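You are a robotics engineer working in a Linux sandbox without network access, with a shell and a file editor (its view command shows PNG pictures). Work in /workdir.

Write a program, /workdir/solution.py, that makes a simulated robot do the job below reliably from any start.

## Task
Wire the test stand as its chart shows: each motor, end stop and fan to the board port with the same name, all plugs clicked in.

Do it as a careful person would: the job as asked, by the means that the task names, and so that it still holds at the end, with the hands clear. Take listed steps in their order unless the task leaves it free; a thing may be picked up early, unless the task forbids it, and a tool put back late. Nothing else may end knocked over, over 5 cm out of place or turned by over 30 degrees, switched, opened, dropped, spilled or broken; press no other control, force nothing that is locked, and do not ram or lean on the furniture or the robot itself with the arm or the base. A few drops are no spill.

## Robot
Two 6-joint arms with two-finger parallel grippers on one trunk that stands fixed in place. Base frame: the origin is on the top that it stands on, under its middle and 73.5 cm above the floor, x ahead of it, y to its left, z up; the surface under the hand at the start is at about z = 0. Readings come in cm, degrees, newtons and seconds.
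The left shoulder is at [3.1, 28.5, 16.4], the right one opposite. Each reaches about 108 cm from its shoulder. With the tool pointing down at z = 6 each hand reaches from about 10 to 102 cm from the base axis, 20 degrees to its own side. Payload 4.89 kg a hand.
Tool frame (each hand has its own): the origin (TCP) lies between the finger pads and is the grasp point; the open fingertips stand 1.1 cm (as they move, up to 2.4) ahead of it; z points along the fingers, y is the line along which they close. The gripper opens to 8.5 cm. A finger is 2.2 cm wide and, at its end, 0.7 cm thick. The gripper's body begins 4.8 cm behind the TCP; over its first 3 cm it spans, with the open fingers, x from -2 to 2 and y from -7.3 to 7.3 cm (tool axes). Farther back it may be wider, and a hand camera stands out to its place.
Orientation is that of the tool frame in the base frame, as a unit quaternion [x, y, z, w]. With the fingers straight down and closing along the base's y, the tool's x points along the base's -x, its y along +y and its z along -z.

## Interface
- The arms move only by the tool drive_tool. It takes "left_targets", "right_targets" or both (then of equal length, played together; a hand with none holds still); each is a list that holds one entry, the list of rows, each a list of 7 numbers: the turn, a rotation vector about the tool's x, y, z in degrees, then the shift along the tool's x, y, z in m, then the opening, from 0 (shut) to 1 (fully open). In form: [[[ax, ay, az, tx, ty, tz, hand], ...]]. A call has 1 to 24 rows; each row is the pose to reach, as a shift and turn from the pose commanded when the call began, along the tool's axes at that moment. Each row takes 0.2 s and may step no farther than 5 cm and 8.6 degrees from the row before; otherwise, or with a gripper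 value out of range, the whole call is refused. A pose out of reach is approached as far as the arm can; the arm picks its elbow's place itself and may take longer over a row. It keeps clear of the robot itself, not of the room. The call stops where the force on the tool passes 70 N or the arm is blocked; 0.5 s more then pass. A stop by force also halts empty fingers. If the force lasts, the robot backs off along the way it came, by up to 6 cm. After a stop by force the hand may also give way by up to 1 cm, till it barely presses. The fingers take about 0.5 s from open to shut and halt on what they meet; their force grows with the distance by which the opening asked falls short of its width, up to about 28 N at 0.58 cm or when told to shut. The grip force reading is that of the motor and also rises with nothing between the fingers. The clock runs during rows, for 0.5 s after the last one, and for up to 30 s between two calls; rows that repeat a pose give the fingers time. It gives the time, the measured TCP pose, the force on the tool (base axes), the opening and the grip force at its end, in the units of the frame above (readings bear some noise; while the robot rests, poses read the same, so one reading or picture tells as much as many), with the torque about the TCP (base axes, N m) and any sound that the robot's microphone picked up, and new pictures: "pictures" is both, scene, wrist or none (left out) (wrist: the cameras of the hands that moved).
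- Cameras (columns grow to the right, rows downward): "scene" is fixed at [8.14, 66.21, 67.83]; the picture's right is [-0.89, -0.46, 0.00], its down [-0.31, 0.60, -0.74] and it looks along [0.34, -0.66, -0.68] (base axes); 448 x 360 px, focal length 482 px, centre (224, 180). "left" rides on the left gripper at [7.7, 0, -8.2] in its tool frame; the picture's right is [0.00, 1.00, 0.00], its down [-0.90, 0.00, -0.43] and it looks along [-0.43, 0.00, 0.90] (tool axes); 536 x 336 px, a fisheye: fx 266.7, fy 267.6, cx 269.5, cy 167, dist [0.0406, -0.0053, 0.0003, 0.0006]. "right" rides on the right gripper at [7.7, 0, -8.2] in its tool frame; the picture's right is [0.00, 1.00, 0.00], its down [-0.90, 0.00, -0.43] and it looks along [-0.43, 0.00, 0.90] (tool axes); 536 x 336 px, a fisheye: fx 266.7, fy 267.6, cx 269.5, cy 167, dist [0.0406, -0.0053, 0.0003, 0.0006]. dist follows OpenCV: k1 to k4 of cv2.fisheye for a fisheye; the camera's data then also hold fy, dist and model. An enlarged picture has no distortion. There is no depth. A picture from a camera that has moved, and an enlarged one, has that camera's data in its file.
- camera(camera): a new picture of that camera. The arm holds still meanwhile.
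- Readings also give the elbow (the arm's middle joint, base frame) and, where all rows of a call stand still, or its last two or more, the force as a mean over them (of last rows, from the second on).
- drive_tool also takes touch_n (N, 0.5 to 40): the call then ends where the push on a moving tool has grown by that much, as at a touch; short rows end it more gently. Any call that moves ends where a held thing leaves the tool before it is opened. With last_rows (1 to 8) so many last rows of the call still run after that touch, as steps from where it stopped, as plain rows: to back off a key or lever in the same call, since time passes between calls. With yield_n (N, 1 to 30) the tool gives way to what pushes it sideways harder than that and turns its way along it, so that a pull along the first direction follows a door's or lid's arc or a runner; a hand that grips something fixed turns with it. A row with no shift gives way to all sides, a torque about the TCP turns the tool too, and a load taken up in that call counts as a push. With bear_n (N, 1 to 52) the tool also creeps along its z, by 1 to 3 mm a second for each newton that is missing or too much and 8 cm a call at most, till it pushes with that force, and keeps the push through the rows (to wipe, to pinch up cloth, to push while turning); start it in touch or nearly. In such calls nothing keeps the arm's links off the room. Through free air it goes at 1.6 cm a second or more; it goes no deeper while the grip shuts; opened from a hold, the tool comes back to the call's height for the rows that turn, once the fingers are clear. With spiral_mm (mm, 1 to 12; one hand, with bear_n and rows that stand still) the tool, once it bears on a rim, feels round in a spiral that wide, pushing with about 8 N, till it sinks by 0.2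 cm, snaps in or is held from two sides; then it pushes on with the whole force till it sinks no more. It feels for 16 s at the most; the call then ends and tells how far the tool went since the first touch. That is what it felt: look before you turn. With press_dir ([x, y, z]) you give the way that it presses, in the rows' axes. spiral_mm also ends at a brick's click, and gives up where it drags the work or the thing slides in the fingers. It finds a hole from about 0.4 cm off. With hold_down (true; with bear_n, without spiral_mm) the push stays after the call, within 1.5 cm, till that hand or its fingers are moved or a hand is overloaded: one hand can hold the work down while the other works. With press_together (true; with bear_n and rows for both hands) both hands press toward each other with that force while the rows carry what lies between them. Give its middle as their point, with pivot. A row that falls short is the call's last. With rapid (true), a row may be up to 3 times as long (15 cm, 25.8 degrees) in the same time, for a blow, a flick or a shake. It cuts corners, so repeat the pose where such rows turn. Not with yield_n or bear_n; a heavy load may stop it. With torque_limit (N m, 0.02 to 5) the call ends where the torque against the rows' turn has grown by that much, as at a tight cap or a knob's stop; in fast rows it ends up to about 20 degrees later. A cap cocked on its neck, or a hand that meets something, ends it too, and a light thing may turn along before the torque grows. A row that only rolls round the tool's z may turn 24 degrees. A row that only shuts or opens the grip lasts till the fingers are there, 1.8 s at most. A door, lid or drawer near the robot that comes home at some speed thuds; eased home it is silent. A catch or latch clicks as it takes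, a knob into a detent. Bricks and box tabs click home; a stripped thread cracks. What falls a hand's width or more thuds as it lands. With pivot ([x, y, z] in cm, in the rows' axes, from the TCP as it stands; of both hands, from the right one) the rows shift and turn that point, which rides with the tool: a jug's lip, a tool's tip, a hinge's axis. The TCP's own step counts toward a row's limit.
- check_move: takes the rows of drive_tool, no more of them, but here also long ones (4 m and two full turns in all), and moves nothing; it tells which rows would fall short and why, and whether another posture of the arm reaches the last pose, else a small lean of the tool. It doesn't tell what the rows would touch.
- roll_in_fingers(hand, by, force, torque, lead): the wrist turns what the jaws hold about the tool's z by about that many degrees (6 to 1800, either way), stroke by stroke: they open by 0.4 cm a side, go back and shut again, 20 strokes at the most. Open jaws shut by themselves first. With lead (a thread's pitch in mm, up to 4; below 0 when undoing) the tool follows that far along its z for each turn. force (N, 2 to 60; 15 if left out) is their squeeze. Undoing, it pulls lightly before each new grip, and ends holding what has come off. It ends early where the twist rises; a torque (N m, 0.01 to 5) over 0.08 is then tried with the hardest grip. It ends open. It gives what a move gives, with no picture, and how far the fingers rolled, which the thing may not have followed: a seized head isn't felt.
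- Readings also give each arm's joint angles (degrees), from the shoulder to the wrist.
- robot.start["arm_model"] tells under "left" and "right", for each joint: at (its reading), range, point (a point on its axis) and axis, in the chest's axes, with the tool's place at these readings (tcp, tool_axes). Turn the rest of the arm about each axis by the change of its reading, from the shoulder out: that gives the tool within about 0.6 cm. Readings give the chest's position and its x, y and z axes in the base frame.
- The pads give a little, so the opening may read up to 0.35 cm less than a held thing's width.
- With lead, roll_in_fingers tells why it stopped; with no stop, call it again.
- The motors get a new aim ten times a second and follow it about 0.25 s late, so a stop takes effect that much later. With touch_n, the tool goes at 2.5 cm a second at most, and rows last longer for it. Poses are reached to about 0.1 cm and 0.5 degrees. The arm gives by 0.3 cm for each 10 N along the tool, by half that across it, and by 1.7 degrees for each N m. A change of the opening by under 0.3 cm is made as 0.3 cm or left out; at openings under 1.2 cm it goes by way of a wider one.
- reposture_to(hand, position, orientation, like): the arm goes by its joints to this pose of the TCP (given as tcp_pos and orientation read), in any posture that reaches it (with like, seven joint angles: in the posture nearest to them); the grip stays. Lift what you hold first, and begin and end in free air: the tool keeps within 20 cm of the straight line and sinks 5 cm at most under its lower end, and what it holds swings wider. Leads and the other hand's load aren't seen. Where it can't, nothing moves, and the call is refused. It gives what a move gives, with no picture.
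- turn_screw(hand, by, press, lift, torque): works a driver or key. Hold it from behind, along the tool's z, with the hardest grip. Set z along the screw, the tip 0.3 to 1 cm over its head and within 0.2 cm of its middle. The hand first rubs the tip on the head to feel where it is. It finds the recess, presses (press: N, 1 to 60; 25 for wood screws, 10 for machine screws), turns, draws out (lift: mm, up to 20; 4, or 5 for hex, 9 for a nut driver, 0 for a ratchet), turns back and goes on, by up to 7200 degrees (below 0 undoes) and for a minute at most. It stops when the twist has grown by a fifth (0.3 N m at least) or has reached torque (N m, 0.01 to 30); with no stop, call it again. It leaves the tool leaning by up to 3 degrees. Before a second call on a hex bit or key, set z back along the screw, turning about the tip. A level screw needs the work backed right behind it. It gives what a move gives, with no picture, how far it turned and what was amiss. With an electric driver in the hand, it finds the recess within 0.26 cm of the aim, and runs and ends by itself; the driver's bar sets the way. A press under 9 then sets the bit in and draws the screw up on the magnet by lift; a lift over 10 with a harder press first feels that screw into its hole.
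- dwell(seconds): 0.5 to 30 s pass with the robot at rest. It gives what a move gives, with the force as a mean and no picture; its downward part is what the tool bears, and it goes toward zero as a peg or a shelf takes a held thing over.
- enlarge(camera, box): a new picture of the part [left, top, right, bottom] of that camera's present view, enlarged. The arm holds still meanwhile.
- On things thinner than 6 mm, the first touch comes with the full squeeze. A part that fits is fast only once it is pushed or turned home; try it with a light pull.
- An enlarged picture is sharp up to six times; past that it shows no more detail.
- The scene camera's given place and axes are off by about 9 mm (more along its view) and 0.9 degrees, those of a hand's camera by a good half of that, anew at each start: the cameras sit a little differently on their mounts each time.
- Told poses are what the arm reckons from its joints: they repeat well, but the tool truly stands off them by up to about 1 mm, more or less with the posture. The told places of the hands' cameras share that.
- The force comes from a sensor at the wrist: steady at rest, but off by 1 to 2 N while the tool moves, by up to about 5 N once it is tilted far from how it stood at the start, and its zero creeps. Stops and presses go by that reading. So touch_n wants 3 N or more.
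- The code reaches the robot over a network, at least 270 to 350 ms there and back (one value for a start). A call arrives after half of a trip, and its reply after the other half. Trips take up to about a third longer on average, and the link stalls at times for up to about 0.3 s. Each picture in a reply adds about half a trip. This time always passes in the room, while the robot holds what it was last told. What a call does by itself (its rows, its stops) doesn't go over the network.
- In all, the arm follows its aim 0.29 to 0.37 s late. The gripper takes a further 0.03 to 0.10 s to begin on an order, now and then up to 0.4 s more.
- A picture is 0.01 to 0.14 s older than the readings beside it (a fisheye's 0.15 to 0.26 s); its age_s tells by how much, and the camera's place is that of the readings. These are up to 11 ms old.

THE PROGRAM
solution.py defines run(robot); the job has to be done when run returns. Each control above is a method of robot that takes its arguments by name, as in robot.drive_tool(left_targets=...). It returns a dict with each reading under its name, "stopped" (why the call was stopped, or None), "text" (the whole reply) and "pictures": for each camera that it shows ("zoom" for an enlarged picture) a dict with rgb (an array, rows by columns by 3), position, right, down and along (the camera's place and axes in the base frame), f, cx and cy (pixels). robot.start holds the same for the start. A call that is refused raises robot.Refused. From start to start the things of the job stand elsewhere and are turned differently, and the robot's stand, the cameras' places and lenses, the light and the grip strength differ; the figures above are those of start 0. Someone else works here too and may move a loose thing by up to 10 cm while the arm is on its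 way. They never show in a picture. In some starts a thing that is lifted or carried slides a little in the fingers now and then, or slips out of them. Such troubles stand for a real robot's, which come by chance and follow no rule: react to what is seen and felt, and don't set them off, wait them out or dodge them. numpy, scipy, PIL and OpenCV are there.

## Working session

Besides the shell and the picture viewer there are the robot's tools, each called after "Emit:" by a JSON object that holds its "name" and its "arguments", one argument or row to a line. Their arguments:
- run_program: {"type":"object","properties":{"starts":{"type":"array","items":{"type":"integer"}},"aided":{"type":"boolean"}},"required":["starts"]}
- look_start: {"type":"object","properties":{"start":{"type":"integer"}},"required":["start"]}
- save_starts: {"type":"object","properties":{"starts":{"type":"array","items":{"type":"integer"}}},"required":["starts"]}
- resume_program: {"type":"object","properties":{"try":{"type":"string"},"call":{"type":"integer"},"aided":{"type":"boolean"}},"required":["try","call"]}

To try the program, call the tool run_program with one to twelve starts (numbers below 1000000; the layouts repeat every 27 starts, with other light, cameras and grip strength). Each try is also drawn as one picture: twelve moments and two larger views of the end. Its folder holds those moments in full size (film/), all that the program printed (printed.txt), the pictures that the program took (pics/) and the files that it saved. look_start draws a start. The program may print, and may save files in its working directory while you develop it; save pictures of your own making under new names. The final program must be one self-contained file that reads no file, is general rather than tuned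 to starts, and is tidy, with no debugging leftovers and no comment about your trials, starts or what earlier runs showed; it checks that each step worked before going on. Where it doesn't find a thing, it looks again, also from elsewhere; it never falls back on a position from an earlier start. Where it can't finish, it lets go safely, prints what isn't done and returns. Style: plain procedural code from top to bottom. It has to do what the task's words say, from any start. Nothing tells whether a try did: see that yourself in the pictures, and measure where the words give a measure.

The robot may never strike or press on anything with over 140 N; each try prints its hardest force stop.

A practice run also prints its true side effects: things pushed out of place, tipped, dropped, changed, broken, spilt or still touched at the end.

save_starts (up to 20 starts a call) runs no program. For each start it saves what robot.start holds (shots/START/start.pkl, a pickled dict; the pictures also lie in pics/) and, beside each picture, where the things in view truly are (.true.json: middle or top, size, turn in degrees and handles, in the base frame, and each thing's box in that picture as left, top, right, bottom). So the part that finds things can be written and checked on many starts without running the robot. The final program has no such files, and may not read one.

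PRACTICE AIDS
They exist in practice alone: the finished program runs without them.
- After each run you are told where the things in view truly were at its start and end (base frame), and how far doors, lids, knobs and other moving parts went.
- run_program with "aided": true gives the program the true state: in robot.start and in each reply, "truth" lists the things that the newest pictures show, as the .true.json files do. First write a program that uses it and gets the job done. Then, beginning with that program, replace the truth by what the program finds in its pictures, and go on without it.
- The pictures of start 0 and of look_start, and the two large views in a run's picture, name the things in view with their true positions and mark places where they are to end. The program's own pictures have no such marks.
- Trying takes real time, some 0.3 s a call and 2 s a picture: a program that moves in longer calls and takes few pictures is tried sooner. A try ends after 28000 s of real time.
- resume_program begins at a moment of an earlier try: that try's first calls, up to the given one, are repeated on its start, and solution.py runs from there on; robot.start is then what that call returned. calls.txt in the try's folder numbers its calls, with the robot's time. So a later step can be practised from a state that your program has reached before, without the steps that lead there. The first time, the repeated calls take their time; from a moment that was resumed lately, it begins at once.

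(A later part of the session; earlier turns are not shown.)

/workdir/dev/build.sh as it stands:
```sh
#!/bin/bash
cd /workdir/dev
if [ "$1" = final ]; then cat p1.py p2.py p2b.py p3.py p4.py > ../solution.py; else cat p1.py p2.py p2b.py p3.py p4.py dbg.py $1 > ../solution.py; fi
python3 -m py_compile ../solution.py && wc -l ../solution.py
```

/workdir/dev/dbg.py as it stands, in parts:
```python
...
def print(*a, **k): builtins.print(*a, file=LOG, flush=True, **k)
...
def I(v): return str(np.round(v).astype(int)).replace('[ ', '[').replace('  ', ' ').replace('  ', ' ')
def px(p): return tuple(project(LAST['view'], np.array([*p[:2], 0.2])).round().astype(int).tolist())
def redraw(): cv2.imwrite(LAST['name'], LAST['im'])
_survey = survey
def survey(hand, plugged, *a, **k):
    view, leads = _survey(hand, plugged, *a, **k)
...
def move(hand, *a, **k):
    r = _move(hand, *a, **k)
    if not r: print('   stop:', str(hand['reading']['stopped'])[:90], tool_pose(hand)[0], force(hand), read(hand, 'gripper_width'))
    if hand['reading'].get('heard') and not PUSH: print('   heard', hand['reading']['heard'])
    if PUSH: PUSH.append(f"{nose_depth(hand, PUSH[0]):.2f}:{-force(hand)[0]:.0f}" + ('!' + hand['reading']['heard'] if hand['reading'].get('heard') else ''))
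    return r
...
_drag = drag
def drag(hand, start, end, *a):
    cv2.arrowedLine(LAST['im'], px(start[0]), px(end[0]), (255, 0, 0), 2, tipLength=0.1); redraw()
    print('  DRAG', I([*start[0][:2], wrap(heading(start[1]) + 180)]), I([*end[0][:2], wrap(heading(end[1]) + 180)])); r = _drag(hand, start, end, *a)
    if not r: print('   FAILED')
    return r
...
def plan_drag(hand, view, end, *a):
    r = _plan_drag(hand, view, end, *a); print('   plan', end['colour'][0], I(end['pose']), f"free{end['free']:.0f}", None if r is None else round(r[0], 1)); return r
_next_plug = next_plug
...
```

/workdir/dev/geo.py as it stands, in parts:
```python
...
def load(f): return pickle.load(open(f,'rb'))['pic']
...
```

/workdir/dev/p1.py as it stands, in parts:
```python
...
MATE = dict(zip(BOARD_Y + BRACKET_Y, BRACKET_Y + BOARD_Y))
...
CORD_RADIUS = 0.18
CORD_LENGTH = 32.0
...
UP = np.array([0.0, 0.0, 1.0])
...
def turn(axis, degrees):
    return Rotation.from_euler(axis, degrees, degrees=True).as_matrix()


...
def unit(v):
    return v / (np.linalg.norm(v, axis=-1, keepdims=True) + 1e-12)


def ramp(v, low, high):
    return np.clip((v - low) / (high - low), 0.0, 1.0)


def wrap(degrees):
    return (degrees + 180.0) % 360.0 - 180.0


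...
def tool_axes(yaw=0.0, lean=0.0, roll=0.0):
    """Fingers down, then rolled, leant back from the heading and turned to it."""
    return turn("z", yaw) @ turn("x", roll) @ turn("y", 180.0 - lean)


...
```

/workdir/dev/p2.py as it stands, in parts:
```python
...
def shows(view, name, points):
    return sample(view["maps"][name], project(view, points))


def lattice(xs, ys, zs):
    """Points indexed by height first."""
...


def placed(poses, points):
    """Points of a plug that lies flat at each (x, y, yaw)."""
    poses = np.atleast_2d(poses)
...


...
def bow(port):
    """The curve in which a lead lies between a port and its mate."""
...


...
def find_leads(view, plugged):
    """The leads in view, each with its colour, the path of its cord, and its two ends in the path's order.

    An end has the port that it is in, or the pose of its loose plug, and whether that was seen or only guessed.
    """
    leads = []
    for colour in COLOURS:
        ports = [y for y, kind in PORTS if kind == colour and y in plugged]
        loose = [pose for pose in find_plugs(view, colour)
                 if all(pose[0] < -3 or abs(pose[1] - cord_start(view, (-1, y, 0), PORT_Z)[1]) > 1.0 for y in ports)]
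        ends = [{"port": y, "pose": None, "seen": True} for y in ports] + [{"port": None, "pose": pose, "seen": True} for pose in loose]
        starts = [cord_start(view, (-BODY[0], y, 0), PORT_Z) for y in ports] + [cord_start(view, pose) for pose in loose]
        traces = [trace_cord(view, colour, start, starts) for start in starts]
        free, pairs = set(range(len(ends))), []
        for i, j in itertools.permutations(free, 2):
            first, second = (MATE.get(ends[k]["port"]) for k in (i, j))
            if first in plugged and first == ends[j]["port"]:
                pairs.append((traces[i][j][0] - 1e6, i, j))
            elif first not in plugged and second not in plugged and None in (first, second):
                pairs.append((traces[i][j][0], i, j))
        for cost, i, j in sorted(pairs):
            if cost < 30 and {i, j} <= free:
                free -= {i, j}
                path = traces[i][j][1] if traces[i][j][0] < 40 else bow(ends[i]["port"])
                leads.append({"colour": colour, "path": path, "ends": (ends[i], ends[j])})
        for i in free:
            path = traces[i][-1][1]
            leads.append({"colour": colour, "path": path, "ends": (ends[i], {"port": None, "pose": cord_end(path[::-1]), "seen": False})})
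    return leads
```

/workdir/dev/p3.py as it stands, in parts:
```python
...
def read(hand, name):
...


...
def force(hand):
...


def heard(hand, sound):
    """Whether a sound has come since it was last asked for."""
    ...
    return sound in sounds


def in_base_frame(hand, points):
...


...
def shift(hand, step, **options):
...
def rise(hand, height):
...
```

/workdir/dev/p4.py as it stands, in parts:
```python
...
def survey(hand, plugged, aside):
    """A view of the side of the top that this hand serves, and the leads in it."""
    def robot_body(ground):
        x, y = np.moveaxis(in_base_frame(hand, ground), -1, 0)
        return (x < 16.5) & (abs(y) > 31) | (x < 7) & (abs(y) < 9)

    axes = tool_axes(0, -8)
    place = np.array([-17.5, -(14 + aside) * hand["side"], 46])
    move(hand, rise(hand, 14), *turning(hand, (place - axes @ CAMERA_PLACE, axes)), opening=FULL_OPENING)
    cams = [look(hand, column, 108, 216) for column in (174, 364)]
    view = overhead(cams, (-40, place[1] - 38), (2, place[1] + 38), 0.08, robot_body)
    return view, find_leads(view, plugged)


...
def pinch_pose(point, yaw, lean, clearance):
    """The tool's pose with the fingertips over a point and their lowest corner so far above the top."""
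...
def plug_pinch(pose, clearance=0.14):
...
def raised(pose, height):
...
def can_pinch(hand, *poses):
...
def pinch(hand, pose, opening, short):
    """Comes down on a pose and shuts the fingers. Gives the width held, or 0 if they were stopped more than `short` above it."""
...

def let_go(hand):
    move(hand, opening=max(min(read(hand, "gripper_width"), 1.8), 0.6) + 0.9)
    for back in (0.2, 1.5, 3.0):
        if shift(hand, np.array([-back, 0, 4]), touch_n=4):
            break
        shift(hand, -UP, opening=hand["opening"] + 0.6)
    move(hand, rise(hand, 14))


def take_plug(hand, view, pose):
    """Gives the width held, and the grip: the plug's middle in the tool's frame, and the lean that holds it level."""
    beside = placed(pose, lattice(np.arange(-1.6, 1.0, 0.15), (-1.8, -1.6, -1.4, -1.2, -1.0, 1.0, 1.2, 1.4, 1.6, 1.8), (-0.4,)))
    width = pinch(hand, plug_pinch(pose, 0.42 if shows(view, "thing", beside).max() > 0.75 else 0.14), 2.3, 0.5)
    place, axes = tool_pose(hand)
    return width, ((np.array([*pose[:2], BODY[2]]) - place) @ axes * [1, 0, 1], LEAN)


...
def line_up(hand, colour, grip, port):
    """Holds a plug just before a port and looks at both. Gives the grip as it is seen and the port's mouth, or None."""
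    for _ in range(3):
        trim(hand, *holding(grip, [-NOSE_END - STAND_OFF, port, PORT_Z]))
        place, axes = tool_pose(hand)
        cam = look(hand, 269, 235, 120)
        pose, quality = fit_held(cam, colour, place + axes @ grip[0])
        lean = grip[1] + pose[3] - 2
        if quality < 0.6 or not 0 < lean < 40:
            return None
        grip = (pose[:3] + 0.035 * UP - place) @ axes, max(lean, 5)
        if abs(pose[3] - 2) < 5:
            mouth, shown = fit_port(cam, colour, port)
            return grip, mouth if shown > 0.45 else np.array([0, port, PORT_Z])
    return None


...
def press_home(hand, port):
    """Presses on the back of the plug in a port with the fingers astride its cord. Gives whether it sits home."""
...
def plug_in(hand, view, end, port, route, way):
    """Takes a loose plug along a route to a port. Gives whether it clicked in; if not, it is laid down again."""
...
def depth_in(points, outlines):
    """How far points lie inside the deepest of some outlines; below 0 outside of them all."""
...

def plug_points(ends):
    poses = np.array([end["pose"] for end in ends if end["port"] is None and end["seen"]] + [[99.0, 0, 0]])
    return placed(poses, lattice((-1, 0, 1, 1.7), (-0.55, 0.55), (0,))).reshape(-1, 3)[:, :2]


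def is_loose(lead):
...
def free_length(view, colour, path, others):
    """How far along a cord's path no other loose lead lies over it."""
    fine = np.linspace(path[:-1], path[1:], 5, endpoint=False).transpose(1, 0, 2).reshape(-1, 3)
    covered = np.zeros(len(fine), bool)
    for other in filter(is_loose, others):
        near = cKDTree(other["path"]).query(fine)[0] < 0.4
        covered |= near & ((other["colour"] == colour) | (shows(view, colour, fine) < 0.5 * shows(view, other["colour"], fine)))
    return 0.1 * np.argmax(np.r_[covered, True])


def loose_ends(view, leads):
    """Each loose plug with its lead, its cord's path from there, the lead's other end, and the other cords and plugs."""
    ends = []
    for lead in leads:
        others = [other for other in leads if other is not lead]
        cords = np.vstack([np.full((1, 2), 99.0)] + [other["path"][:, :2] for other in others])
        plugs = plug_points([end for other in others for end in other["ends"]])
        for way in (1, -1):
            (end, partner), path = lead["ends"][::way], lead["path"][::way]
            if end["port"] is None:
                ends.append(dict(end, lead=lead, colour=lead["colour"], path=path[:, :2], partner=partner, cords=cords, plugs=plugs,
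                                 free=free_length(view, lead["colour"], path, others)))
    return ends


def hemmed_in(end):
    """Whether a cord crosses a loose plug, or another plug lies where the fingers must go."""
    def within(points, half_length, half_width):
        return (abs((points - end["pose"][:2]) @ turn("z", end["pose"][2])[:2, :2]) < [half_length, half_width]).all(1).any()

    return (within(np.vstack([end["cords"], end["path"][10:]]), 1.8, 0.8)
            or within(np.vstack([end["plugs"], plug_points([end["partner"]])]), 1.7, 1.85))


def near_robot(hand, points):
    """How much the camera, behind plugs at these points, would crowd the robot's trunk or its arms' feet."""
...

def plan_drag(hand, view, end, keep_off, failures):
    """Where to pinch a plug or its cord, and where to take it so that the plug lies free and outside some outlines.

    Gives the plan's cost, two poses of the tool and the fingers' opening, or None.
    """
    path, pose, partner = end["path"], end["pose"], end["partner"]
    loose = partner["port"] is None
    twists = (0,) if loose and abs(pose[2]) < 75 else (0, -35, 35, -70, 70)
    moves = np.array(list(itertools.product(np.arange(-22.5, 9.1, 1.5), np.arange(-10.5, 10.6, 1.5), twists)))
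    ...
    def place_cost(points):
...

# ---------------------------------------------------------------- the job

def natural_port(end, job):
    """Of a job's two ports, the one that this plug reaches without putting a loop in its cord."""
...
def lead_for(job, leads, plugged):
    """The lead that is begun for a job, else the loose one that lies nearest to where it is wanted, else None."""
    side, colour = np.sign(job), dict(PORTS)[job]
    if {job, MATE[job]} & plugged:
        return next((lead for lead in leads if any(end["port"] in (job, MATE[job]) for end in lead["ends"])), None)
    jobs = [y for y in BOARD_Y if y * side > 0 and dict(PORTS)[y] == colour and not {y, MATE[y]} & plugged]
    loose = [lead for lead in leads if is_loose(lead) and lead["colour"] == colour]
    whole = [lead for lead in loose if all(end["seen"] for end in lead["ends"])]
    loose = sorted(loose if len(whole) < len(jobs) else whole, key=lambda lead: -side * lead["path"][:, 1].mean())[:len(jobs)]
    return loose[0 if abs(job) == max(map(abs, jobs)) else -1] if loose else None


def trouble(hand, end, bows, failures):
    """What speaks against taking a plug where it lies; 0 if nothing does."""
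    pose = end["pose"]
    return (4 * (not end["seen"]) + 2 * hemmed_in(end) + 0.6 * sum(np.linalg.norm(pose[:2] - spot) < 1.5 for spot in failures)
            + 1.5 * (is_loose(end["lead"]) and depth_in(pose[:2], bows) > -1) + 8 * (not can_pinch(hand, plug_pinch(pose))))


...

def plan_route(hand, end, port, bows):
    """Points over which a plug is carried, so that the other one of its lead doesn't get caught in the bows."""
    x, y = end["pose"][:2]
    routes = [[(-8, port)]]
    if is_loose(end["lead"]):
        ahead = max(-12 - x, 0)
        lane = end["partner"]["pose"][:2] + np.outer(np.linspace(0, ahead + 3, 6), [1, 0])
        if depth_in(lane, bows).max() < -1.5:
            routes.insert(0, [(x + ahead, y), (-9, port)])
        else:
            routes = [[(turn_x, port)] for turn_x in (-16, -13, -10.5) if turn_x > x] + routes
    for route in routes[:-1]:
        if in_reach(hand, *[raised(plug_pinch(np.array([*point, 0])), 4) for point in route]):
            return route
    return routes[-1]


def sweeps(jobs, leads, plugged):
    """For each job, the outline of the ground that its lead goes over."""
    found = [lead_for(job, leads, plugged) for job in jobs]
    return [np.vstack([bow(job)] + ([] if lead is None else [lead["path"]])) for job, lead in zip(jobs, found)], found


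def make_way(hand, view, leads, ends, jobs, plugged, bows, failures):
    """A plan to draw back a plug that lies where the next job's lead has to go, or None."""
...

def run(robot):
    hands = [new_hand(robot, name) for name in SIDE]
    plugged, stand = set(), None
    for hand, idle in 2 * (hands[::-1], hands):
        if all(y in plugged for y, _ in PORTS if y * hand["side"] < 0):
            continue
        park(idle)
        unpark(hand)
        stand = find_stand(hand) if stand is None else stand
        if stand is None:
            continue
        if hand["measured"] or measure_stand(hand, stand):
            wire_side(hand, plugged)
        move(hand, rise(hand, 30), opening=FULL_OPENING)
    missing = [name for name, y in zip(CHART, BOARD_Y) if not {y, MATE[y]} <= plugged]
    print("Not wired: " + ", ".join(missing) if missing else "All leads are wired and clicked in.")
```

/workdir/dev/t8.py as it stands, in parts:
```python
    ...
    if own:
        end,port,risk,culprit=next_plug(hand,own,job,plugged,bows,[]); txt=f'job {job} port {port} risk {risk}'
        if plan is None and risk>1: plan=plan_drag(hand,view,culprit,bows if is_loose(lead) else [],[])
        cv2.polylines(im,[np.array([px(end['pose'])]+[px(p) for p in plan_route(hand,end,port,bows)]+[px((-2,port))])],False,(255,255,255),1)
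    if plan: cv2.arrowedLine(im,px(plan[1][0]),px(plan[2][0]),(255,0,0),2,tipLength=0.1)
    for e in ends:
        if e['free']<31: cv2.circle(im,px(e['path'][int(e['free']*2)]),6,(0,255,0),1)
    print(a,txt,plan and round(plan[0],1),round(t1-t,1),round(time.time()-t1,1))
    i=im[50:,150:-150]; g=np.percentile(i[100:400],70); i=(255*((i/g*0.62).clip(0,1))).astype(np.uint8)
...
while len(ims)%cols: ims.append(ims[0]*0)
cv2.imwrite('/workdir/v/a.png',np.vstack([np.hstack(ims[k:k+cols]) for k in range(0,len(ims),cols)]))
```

```bash
cd /workdir/dev; cat > crop.py <<'E'
import sys,cv2,numpy as np
# crop.py run:start:n:x:y ... -> crops (24 cm) of survey pictures round stand-frame points
import pickle
ims=[]
for a in sys.argv[1:]:
    r,s,n,x,y=a.split(':'); f=f'/workdir/runs/{int(r):03d}_start{s}/{int(n):03d}_survey'
    low=pickle.load(open(f+'.pkl','rb'))['args'][1]; i=cv2.imread(f+'.jpg')
    c=((float(y)-low[1])/.08,(float(x)-low[0])/.08)
    i=cv2.getRectSubPix(i,(220,220),c); g=np.percentile(i,70); i=(255*((i/g*0.62).clip(0,1))).astype(np.uint8)
    i=cv2.resize(i,None,fx=1.5,fy=1.5); cv2.putText(i,':'.join((r,s,n)),(3,14),0,0.5,(255,255,255),2); ims.append(i)
cols=4
while len(ims)%cols: ims.append(ims[0]*0)
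cv2.imwrite('/workdir/v/a.png',np.vstack([np.hstack(ims[k:k+cols]) for k in range(0,len(ims),cols)]))
E
python3 crop.py 16:2:13:-9:27 16:2:15:-14:19 16:2:23:-7:24 16:2:38:-24:-4 16:2:40:-26:-4 16:22:73:-15:-10 16:22:74:-17:-10 16:22:76:-14:-10
```

```text
(no output)
```

View /workdir/v/a.png

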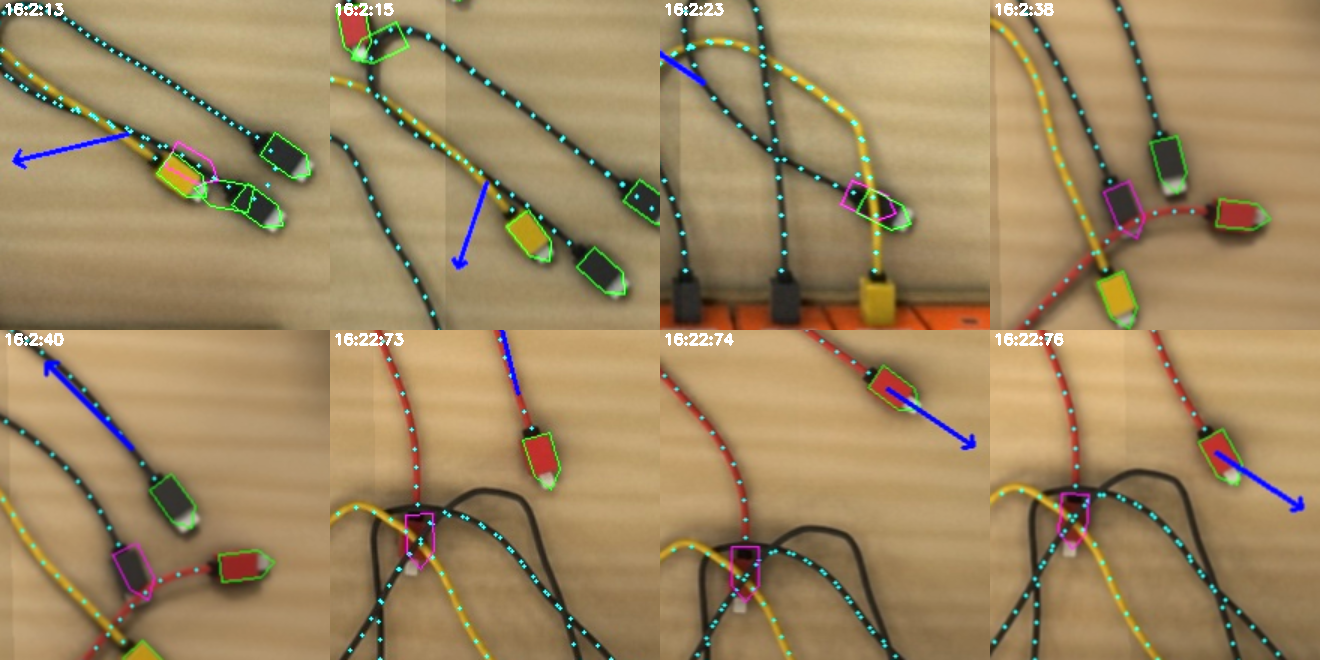

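```bash
cd /workdir/dev; python3 - <<'E'
s=open('p2.py').read()
s=s.replace('''        for i in free:
            path = traces[i][-1][1]
            leads.append(''','''        for i in sorted(free, key=lambda i: (ends[i]["port"] is None, traces[i][-1][0])):
            cost, path = traces[i][-1]
            shared = [(cKDTree(lead["path"]).query(path)[0] < 0.5).mean() for lead in leads if lead["colour"] == colour]
            if ends[i]["port"] is None and (cost > 35 or sum(shared) > 0.5):
                continue
            leads.append(''')
open('p2.py','w').write(s)

s=open('p4.py').read()
s=s.replace('tool_axes(0, -8)','tool_axes(0, -13)').replace('(-40, place[1] - 38)','(-42, place[1] - 38)')
a=s.index('def let_go'); b=s.index('def take_plug')
s=s[:a]+'''def let_go(hand):
    """Opens the fingers and lifts them clear, giving way to a cord that clings to them."""
    narrow = max(min(read(hand, "gripper_width"), 1.8), 0.6) + 0.9
    move(hand, opening=narrow)
    for opening in (narrow, 4.0):
        for _ in range(3):
            if shift(hand, np.array([-0.2, 0, 2.6]), opening=opening, touch_n=4):
                break
            way = 2.5 * unit(force(hand) * [1, 1, 0.5])
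            shift(hand, np.array([min(way[0], -2.5 - hand["aim"][0][0]), *way[1:]]), touch_n=4)
    move(hand, rise(hand, 14))


'''+s[b:]
s=s.replace('''        if quality < 0.6 or not 0 < lean < 40:
            return None
        grip = (pose[:3] + 0.035 * UP - place) @ axes, max(lean, 5)
        if abs(pose[3] - 2) < 5:
''','''        if quality < 0.6 or not -4 < lean < 40:
            return None
        settled = abs(max(lean, 4) - grip[1]) < 5
        grip = (pose[:3] + 0.035 * UP - place) @ axes, max(lean, 4)
        if settled:
''')
a=s.index('def loose_ends'); b=s.index('def hemmed_in')
s=s[:a]+'''def cord_points(leads):
    return np.vstack([np.full((1, 2), 99.0)] + [lead["path"][:, :2] for lead in leads])


def loose_ends(view, leads):
    """Each loose plug with its lead, its cord's path from there, the lead's other end, and what else lies about."""
    ends = []
    for lead in leads:
        others = [other for other in leads if other is not lead]
        around = {"cords": cord_points(others), "anchored": cord_points(itertools.filterfalse(is_loose, others)),
                  "plugs": plug_points([end for other in others for end in other["ends"]])}
        for way in (1, -1):
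            (end, partner), path = lead["ends"][::way], lead["path"][::way]
            if end["port"] is None:
                ends.append(dict(end, **around, lead=lead, colour=lead["colour"], path=path[:, :2], partner=partner,
                                 free=free_length(view, lead["colour"], path, others)))
    return ends


'''+s[b:]
s=s.replace('''if end["port"] is None and end["seen"]] + [[99.0''','''if end["port"] is None] + [[99.0''')
a=s.index('def plan_drag'); b=s.index('# ---------------------------------------------------------------- the job')
s=s[:a]+'''def place_cost(hand, end, points, keep_off):
    """How bad it would be for a plug to lie at these points."""
    base = in_base_frame(hand, points)
    out_of_reach = (points[:, 0] > -6) | (base[:, 0] < 13) | (abs(points[:, 1]) > 35) | (abs(base[:, 1]) > 10 + 1.05 * base[:, 0])
    return (10 * ramp(depth_in(points, keep_off), -3.5, -1) + 12 * near_robot(hand, points) + 12 * out_of_reach
            + 5 * ramp(distance(points, end["cords"]), 3.0, 1.5) + 7 * ramp(distance(points, end["plugs"]), 3.5, 2.0))


def move_cost(hand, end, moves, keep_off):
    """What each (x, y, twist) of a lead's end costs, wherever it is pinched; that counts in the lead's other plug."""
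    pose, partner, steps = end["pose"], end["partner"], moves[:, :2]
    length, backward = np.linalg.norm(steps, axis=1), unit(end["path"][20] - pose[:2])
    cost = (0.12 * length + 3 * ramp(length, 5, 2) + 20 * (length < 2) + 6 * ramp(abs(wrap(pose[2] + moves[:, 2])), 45, 150)
            + 0.02 * abs(moves[:, 2]) + 8 * ramp(steps @ backward, end["free"] - 2, end["free"] + 3))
    if partner["port"] is None:
        apart = partner["pose"][:2] - pose[:2]
        across = unit(apart - apart @ backward * backward)
        other = partner["pose"][:2] + (np.linalg.norm(apart) < 8) * np.outer(steps @ backward, backward)
        cost += 0.4 * place_cost(hand, end, other, keep_off) + 6 * np.maximum(steps @ across - (apart @ across - 3.0), 0)
    return cost


def grip_cost(view, end, k, grip, opening):
    """What speaks against pinching a lead at the k-th point of its path, which lies at `grip`; 0 stands for the plug."""
    room = np.outer((-1, 1), opening / 2 + np.array([0, 0.35, 0.7])).ravel()
    fingers = placed(grip, lattice(np.arange(-1.3, 1.4, 0.2), room, (-0.4,)))
    crowded = shows(view, "thing", fingers).max() + shows(view, "unseen", fingers).max()
    if k == 0:
        return 2 * crowded + 99 * (hemmed_in(end) or not end["seen"])
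    path = end["path"]
    shown = shows(view, end["colour"], np.c_[path[k - 2:k + 3], np.full(5, CORD_RADIUS)]).mean()
    neighbour = distance(path[k - 2:k + 3], np.vstack([end["cords"], path[k + 9:]])).min()
    return 0.5 + 0.06 * k + 8 * crowded + 6 * ramp(shown, 0.5, 0.2) + 8 * ramp(neighbour, 1.1, 0.7)


def plan_drag(hand, view, end, keep_off, tried):
    """Where to pinch a plug or its cord, and where to take it so that the plug lies free and outside some outlines.

    Gives the cheapest plan that is in reach, or None.
    """
    path, pose, port = end["path"], end["pose"], end["partner"]["port"]
    twists = (0,) if abs(pose[2]) < 75 else (0, -35, 35, -70, 70)
    moves = np.array(list(itertools.product(np.arange(-22.5, 9.1, 1.5), np.arange(-10.5, 10.6, 1.5), twists)))
    steps, turns = moves[:, :2], turn("z", moves[:, 2:])[:, :2, :2]
    length, shares = np.linalg.norm(steps, axis=1), np.linspace(0.1, 1, 10)[:, None, None]
    common, plans = move_cost(hand, end, moves, keep_off), []
    for k in (0, *range(4, 35, 2)):
        grip = np.array([*path[k], np.degrees(np.arctan2(*(path[k - 2] - path[k + 2])[::-1]))]) if k else pose
        opening = 1.5 if k else 2.3
        plug = grip[:2] + steps + turns @ (pose - grip)[:2]
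        fingers_way, plug_way = grip[:2] + shares * steps, pose[:2] + shares * (plug - pose[:2])
        cost = (common + place_cost(hand, end, plug, keep_off) + grip_cost(view, end, k, grip, opening)
                + 0.002 * k * abs(moves[:, 2]) + 0.012 * k * np.linalg.norm(steps - length[:, None] * unit((grip - pose)[:2]), axis=1)
                + 12 * (distance(fingers_way, end["anchored"]) < 1.3).any(0)
                + length * (0.2 * (distance(fingers_way, end["cords"]) < 1.3) + 0.4 * (distance(fingers_way, end["plugs"]) < 1.8)
                            + 0.3 * (distance(plug_way, end["plugs"]) < 1.2)).mean(0)
                + 2 * sum(past["colour"] == end["colour"] and abs(past["k"] - k) < 4 for past in tried))
        if port is not None:
            cost += 10 * np.maximum(np.linalg.norm(fingers_way[-1] - [-3, port], axis=1) - (CORD_LENGTH - k / 2 - 6), 0)
        plans += [{"cost": cost[i], "colour": end["colour"], "k": k, "grip": grip, "move": moves[i], "opening": opening}
                  for i in np.argsort(cost)[:3]]
    for plan in sorted(plans, key=lambda plan: plan["cost"])[:20]:
        grip, clearance = plan["grip"], 0.04 if plan["k"] else 0.4
        for facing in sorted(wrap(grip[2] + np.array([0, 180])), key=abs):
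            poses = pinch_pose(grip, facing, 0, clearance), pinch_pose(grip + plan["move"], facing + plan["move"][2], 0, clearance + 0.1)
            if can_pinch(hand, *poses):
                return dict(plan, poses=poses)
    return None


def drag(hand, plan, lift):
    """Pinches a cord or a plug and draws it over the top. Gives whether it got there."""
    start, end = plan["poses"]
    held = pinch(hand, start, plan["opening"], 1.25) > 0.1
    arrived = held and move(hand, raised(start, lift), raised(end, lift), touch_n=4)
    if held and not arrived:
        back = (start[0] - hand["aim"][0]) * [1, 1, 0]
        shift(hand, min(np.linalg.norm(back), 3) * unit(back))
    if held:
        shift(hand, (end[0][2] - hand["aim"][0][2]) * UP, touch_n=4)
    let_go(hand)
    return arrived


'''+s[b:]
s=s.replace('''def plug_points(ends):''','''def distance(points, others):
    return cKDTree(others).query(points)[0]


def plug_points(ends):''')
s=s.replace('''near = cKDTree(other["path"]).query(fine)[0] < 0.4''','''near = distance(fine, other["path"]) < 0.4''')
s=s.replace('''    whole = [lead for lead in loose if all(end["seen"] for end in lead["ends"])]
    loose = sorted(loose if len(whole) < len(jobs) else whole, key=lambda lead: -side * lead["path"][:, 1].mean())[:len(jobs)]
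''','''    loose = sorted(loose, key=lambda lead: -side * lead["path"][:, 1].mean())[:len(jobs)]
''')
a=s.index('def trouble'); b=s.index('def plan_route')
s=s[:a]+'''def buried(end, bows):
    """Whether a plug of a loose lead lies among the bows."""
    return is_loose(end["lead"]) and depth_in(end["pose"][:2], bows) > -1


def trouble(hand, end, bows, tried):
    """What speaks against taking a plug where it lies; 0 if nothing does."""
    pose = end["pose"]
    return (4 * (not end["seen"]) + 2 * hemmed_in(end) + 1.2 * buried(end, bows) + 8 * (not can_pinch(hand, plug_pinch(pose)))
            + 0.6 * sum(past["k"] == 0 and np.linalg.norm((past["grip"] - pose)[:2]) < 1.5 for past in tried))


def next_plug(hand, ends, job, bows, tried):
    """Of a lead's loose ends the one to go on with, its port, its trouble, and the end that is to blame for that."""
    ways = []
    for end in ends:
        own = trouble(hand, end, bows, tried)
        if end["partner"]["port"] is not None:
            return end, MATE[end["partner"]["port"]], own, end
        other, port = next(other for other in ends if other is not end), natural_port(end, job)
        others = 1.2 * buried(other, bows)
        spread = (other["pose"][1] - port) * np.sign(MATE[port] - port)
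        ways.append((own + 4 * ramp(spread, 12, -2), end, port, max(own, others), end if own >= others else other))
    return min(ways, key=lambda way: way[0])[1:]


'''+s[b:]
a=s.index('def sweeps'); b=s.index('def run(')
s=s[:a]+'''def make_way(hand, view, leads, ends, jobs, plugged, bows, tried):
    """A plan to draw back a plug that lies where the next job's lead has to go, or None."""
    taken = [lead_for(job, leads, plugged) for job in jobs]
    sweeps = [np.vstack([bow(job)] + ([] if lead is None else [lead["path"]])) for job, lead in zip(jobs, taken)]
    for end in sorted(ends, key=lambda end: -end["pose"][0]):
        place = end["pose"][:2]
        in_the_way = depth_in(place, sweeps[:1]) > 0.3 or depth_in(place, [bow(jobs[0])]) > -1.5
        if in_the_way and end["seen"] and is_loose(end["lead"]) and end["lead"] is not taken[0] and not buried(end, bows):
            before = next((k for k, lead in enumerate(taken) if lead is end["lead"]), len(taken))
            plan = plan_drag(hand, view, end, bows + sweeps[:before], tried)
            if plan and plan["cost"] < 20:
                return plan
    return None


def set_free(hand, view, culprit, ends, bows, tried):
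    """A plan to draw a plug that can't be taken, or the plug beside it, to a better place; or None."""
    near = [end for end in ends if end is culprit or hemmed_in(culprit) and np.linalg.norm((end["pose"] - culprit["pose"])[:2]) < 2.6]
    plans = [plan_drag(hand, view, end, bows if is_loose(end["lead"]) else [], tried) for end in near]
    return min(filter(None, plans), key=lambda plan: plan["cost"], default=None)


def wire_side(hand, plugged):
    """Wires the half of the stand across from this hand's arm, making room where that is needed."""
    order = [-y * hand["side"] for y in (1.6, 8.0, 4.8, 11.2)]
    tries, cleared, tried = dict.fromkeys(order, 0), dict.fromkeys(order, 0), []
    for attempt in range(70):
        if heard(hand, "pop"):
            plugged -= {y for y in sorted(plugged) if y * hand["side"] < 2 and not press_home(hand, y)}
        jobs = sorted([job for job in order if not {job, MATE[job]} <= plugged and tries[job] < 20],
                      key=lambda job: (tries[job] // 10, not {job, MATE[job]} & plugged))
        if not jobs:
            return
        job, count = jobs[0], tries[jobs[0]] % 10
        view, leads = survey(hand, plugged, (0, 0, 0, 5, 0, 0, -5, 0, 0, -20)[count])
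        if "pop" in hand["sounds"]:
            continue
        ends, lead = loose_ends(view, leads), lead_for(job, leads, plugged)
        bows = [other["path"] for other in leads if all(end["port"] is not None for end in other["ends"])]
        own = [end for end in ends if end["lead"] is lead]
        if not own:
            tries[job] += 3
            continue
        plan = make_way(hand, view, leads, ends, jobs, plugged, bows, tried) if is_loose(lead) and cleared[job] < 4 else None
        if plan:
            cleared[job] += 1
        else:
            tries[job] += 1
            end, port, risk, culprit = next_plug(hand, own, job, bows, tried)
            plan = set_free(hand, view, culprit, ends, bows, tried) if risk > 0.7 + 0.2 * count else None
        if plan:
            drag(hand, plan, 2 if count < 5 else 5)
            tried.append(plan)
        elif risk < 4 and plug_in(hand, view, end, port, plan_route(hand, end, port, bows), (1, -1)[attempt // 2 % 2]):
            plugged.add(port)
            tries[job], tried = 0, []
        else:
            tried.append({"colour": end["colour"], "k": 0, "grip": end["pose"]})


'''+s[b:]
open('p4.py','w').write(s)

s=open('dbg.py').read()
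s=s.replace('''def drag(hand, start, end, *a):
''','''def drag(hand, plan, *a):
    start, end = plan['poses']
''').replace("r = _drag(hand, start, end, *a)","r = _drag(hand, plan, *a)").replace("round(r[0], 1)); return r","f\"c{r['cost']:.0f}k{r['k']}\"); return r")
s=s.replace("""print('   plan', end['colour'][0], I(end['pose']), f"free{end['free']:.0f}", None""","""print('   plan', end['colour'][0], I(end['pose']), None""")
open('dbg.py','w').write(s)
s=open('t8.py').read()
s=s.replace("next_plug(hand,own,job,plugged,bows,[])","next_plug(hand,own,job,bows,[])").replace("plan=plan_drag(hand,view,culprit,bows if is_loose(lead) else [],[])","plan=set_free(hand,view,culprit,ends,bows,[])").replace("risk>1:","risk>.7:")
s=s.replace("px(plan[1][0]),px(plan[2][0])","px(plan['poses'][0][0]),px(plan['poses'][1][0])").replace("round(plan[0],1)","(round(plan['cost'],1),plan['k'])")
open('t8.py','w').write(s)
E
./build.sh; python3 t8.py 16:9:8 16:9:15 16:17:9 16:17:13 16:17:31 16:22:27 16:22:47 16:22:73 16:2:13 16:2:23 16:2:35 15:0:48
```

```text
1289 ../solution.py
16:9:8 job 8.0 port 8.0 risk 0.0 None 2.7 0.1
16:9:15 job 4.8 port 4.8 risk 2.0 (np.float64(3.8), 12) 2.4 0.3
16:17:9 job 8.0 port 8.0 risk 0.0 (np.float64(5.4), 4) 2.8 0.2
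16:17:13 job 8.0 port 25.8 risk 2.0 (np.float64(7.2), 28) 2.9 0.3
16:17:31 job 11.2 port 30.4 risk 2.0 (np.float64(1.8), 4) 2.7 0.4
16:22:27 job -1.6 port -16.4 risk 0.0 (np.float64(14.7), 0) 3.1 0.3
16:22:47 job -11.2 port -30.4 risk 1.2 (np.float64(8.6), 28) 2.9 0.2
16:22:73 job -11.2 port -11.2 risk 1.2 (np.float64(1.5), 4) 2.8 0.2
16:2:13 job 8.0 port 25.8 risk 2.0 (np.float64(5.9), 26) 2.8 0.2
16:2:23 job 4.8 port 4.8 risk 14.0 (np.float64(9.2), 12) 2.7 0.2
16:2:35 job -1.6 port -16.4 risk 0.0 (np.float64(17.1), 4) 2.9 0.2
15:0:48 job -1.6 port -1.6 risk 0.0 (np.float64(10.8), 14) 2.8 0.2
```

View /workdir/v/a.png

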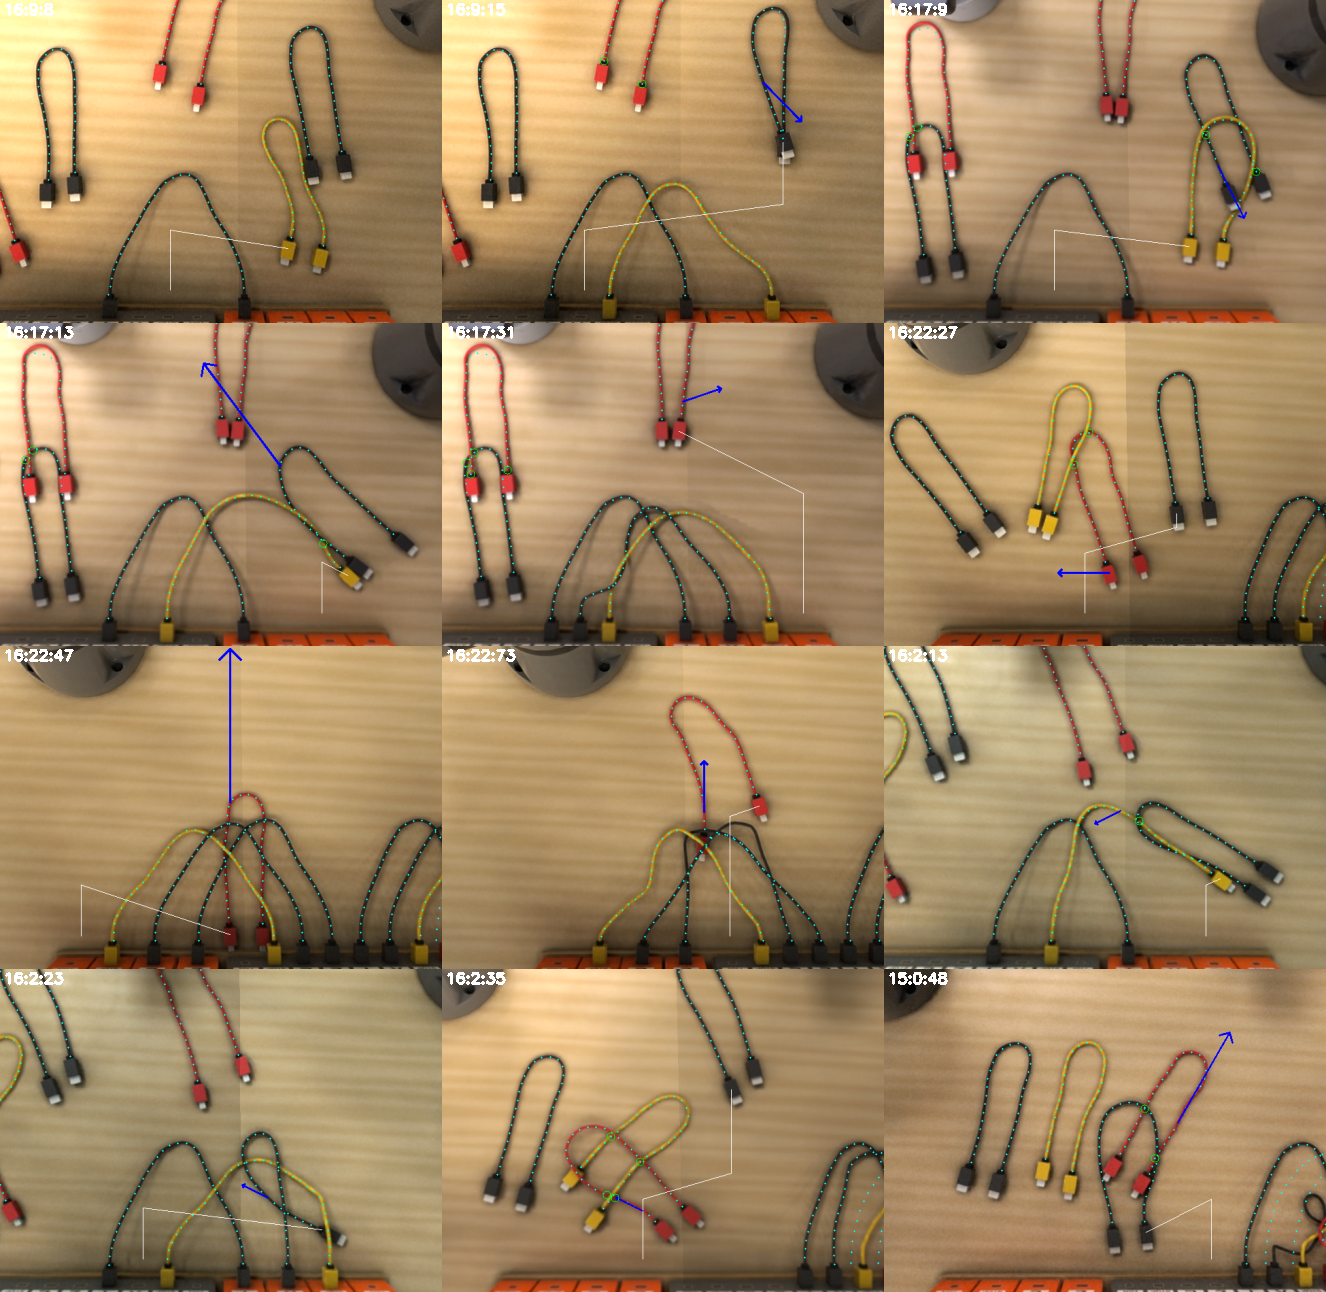

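```bash
cd /workdir/dev; python3 - <<'E'
s=open('p4.py').read()
s=s.replace("return (10 * ramp(depth_in(points, keep_off), -3.5, -1)","return (15 * ramp(depth_in(points, keep_off), -3.5, 0)")
s=s.replace('''        apart = partner["pose"][:2] - pose[:2]
        across = unit(apart - apart @ backward * backward)
''','''        apart, legs = partner["pose"][:2] - pose[:2], end["path"][-21] - end["path"][20]
        across = unit(legs - legs @ backward * backward)
''')
open('p4.py','w').write(s)
E
./build.sh; python3 t8.py 16:9:15 16:22:27 16:2:35
```

```text
1289 ../solution.py
16:9:15 job 4.8 port 4.8 risk 2.0 (np.float64(3.0), 12) 2.6 0.4
16:22:27 job -1.6 port -16.4 risk 0.0 (np.float64(14.4), 6) 3.0 0.3
16:2:35 job -1.6 port -16.4 risk 0.0 (np.float64(10.5), 0) 3.0 0.4
```

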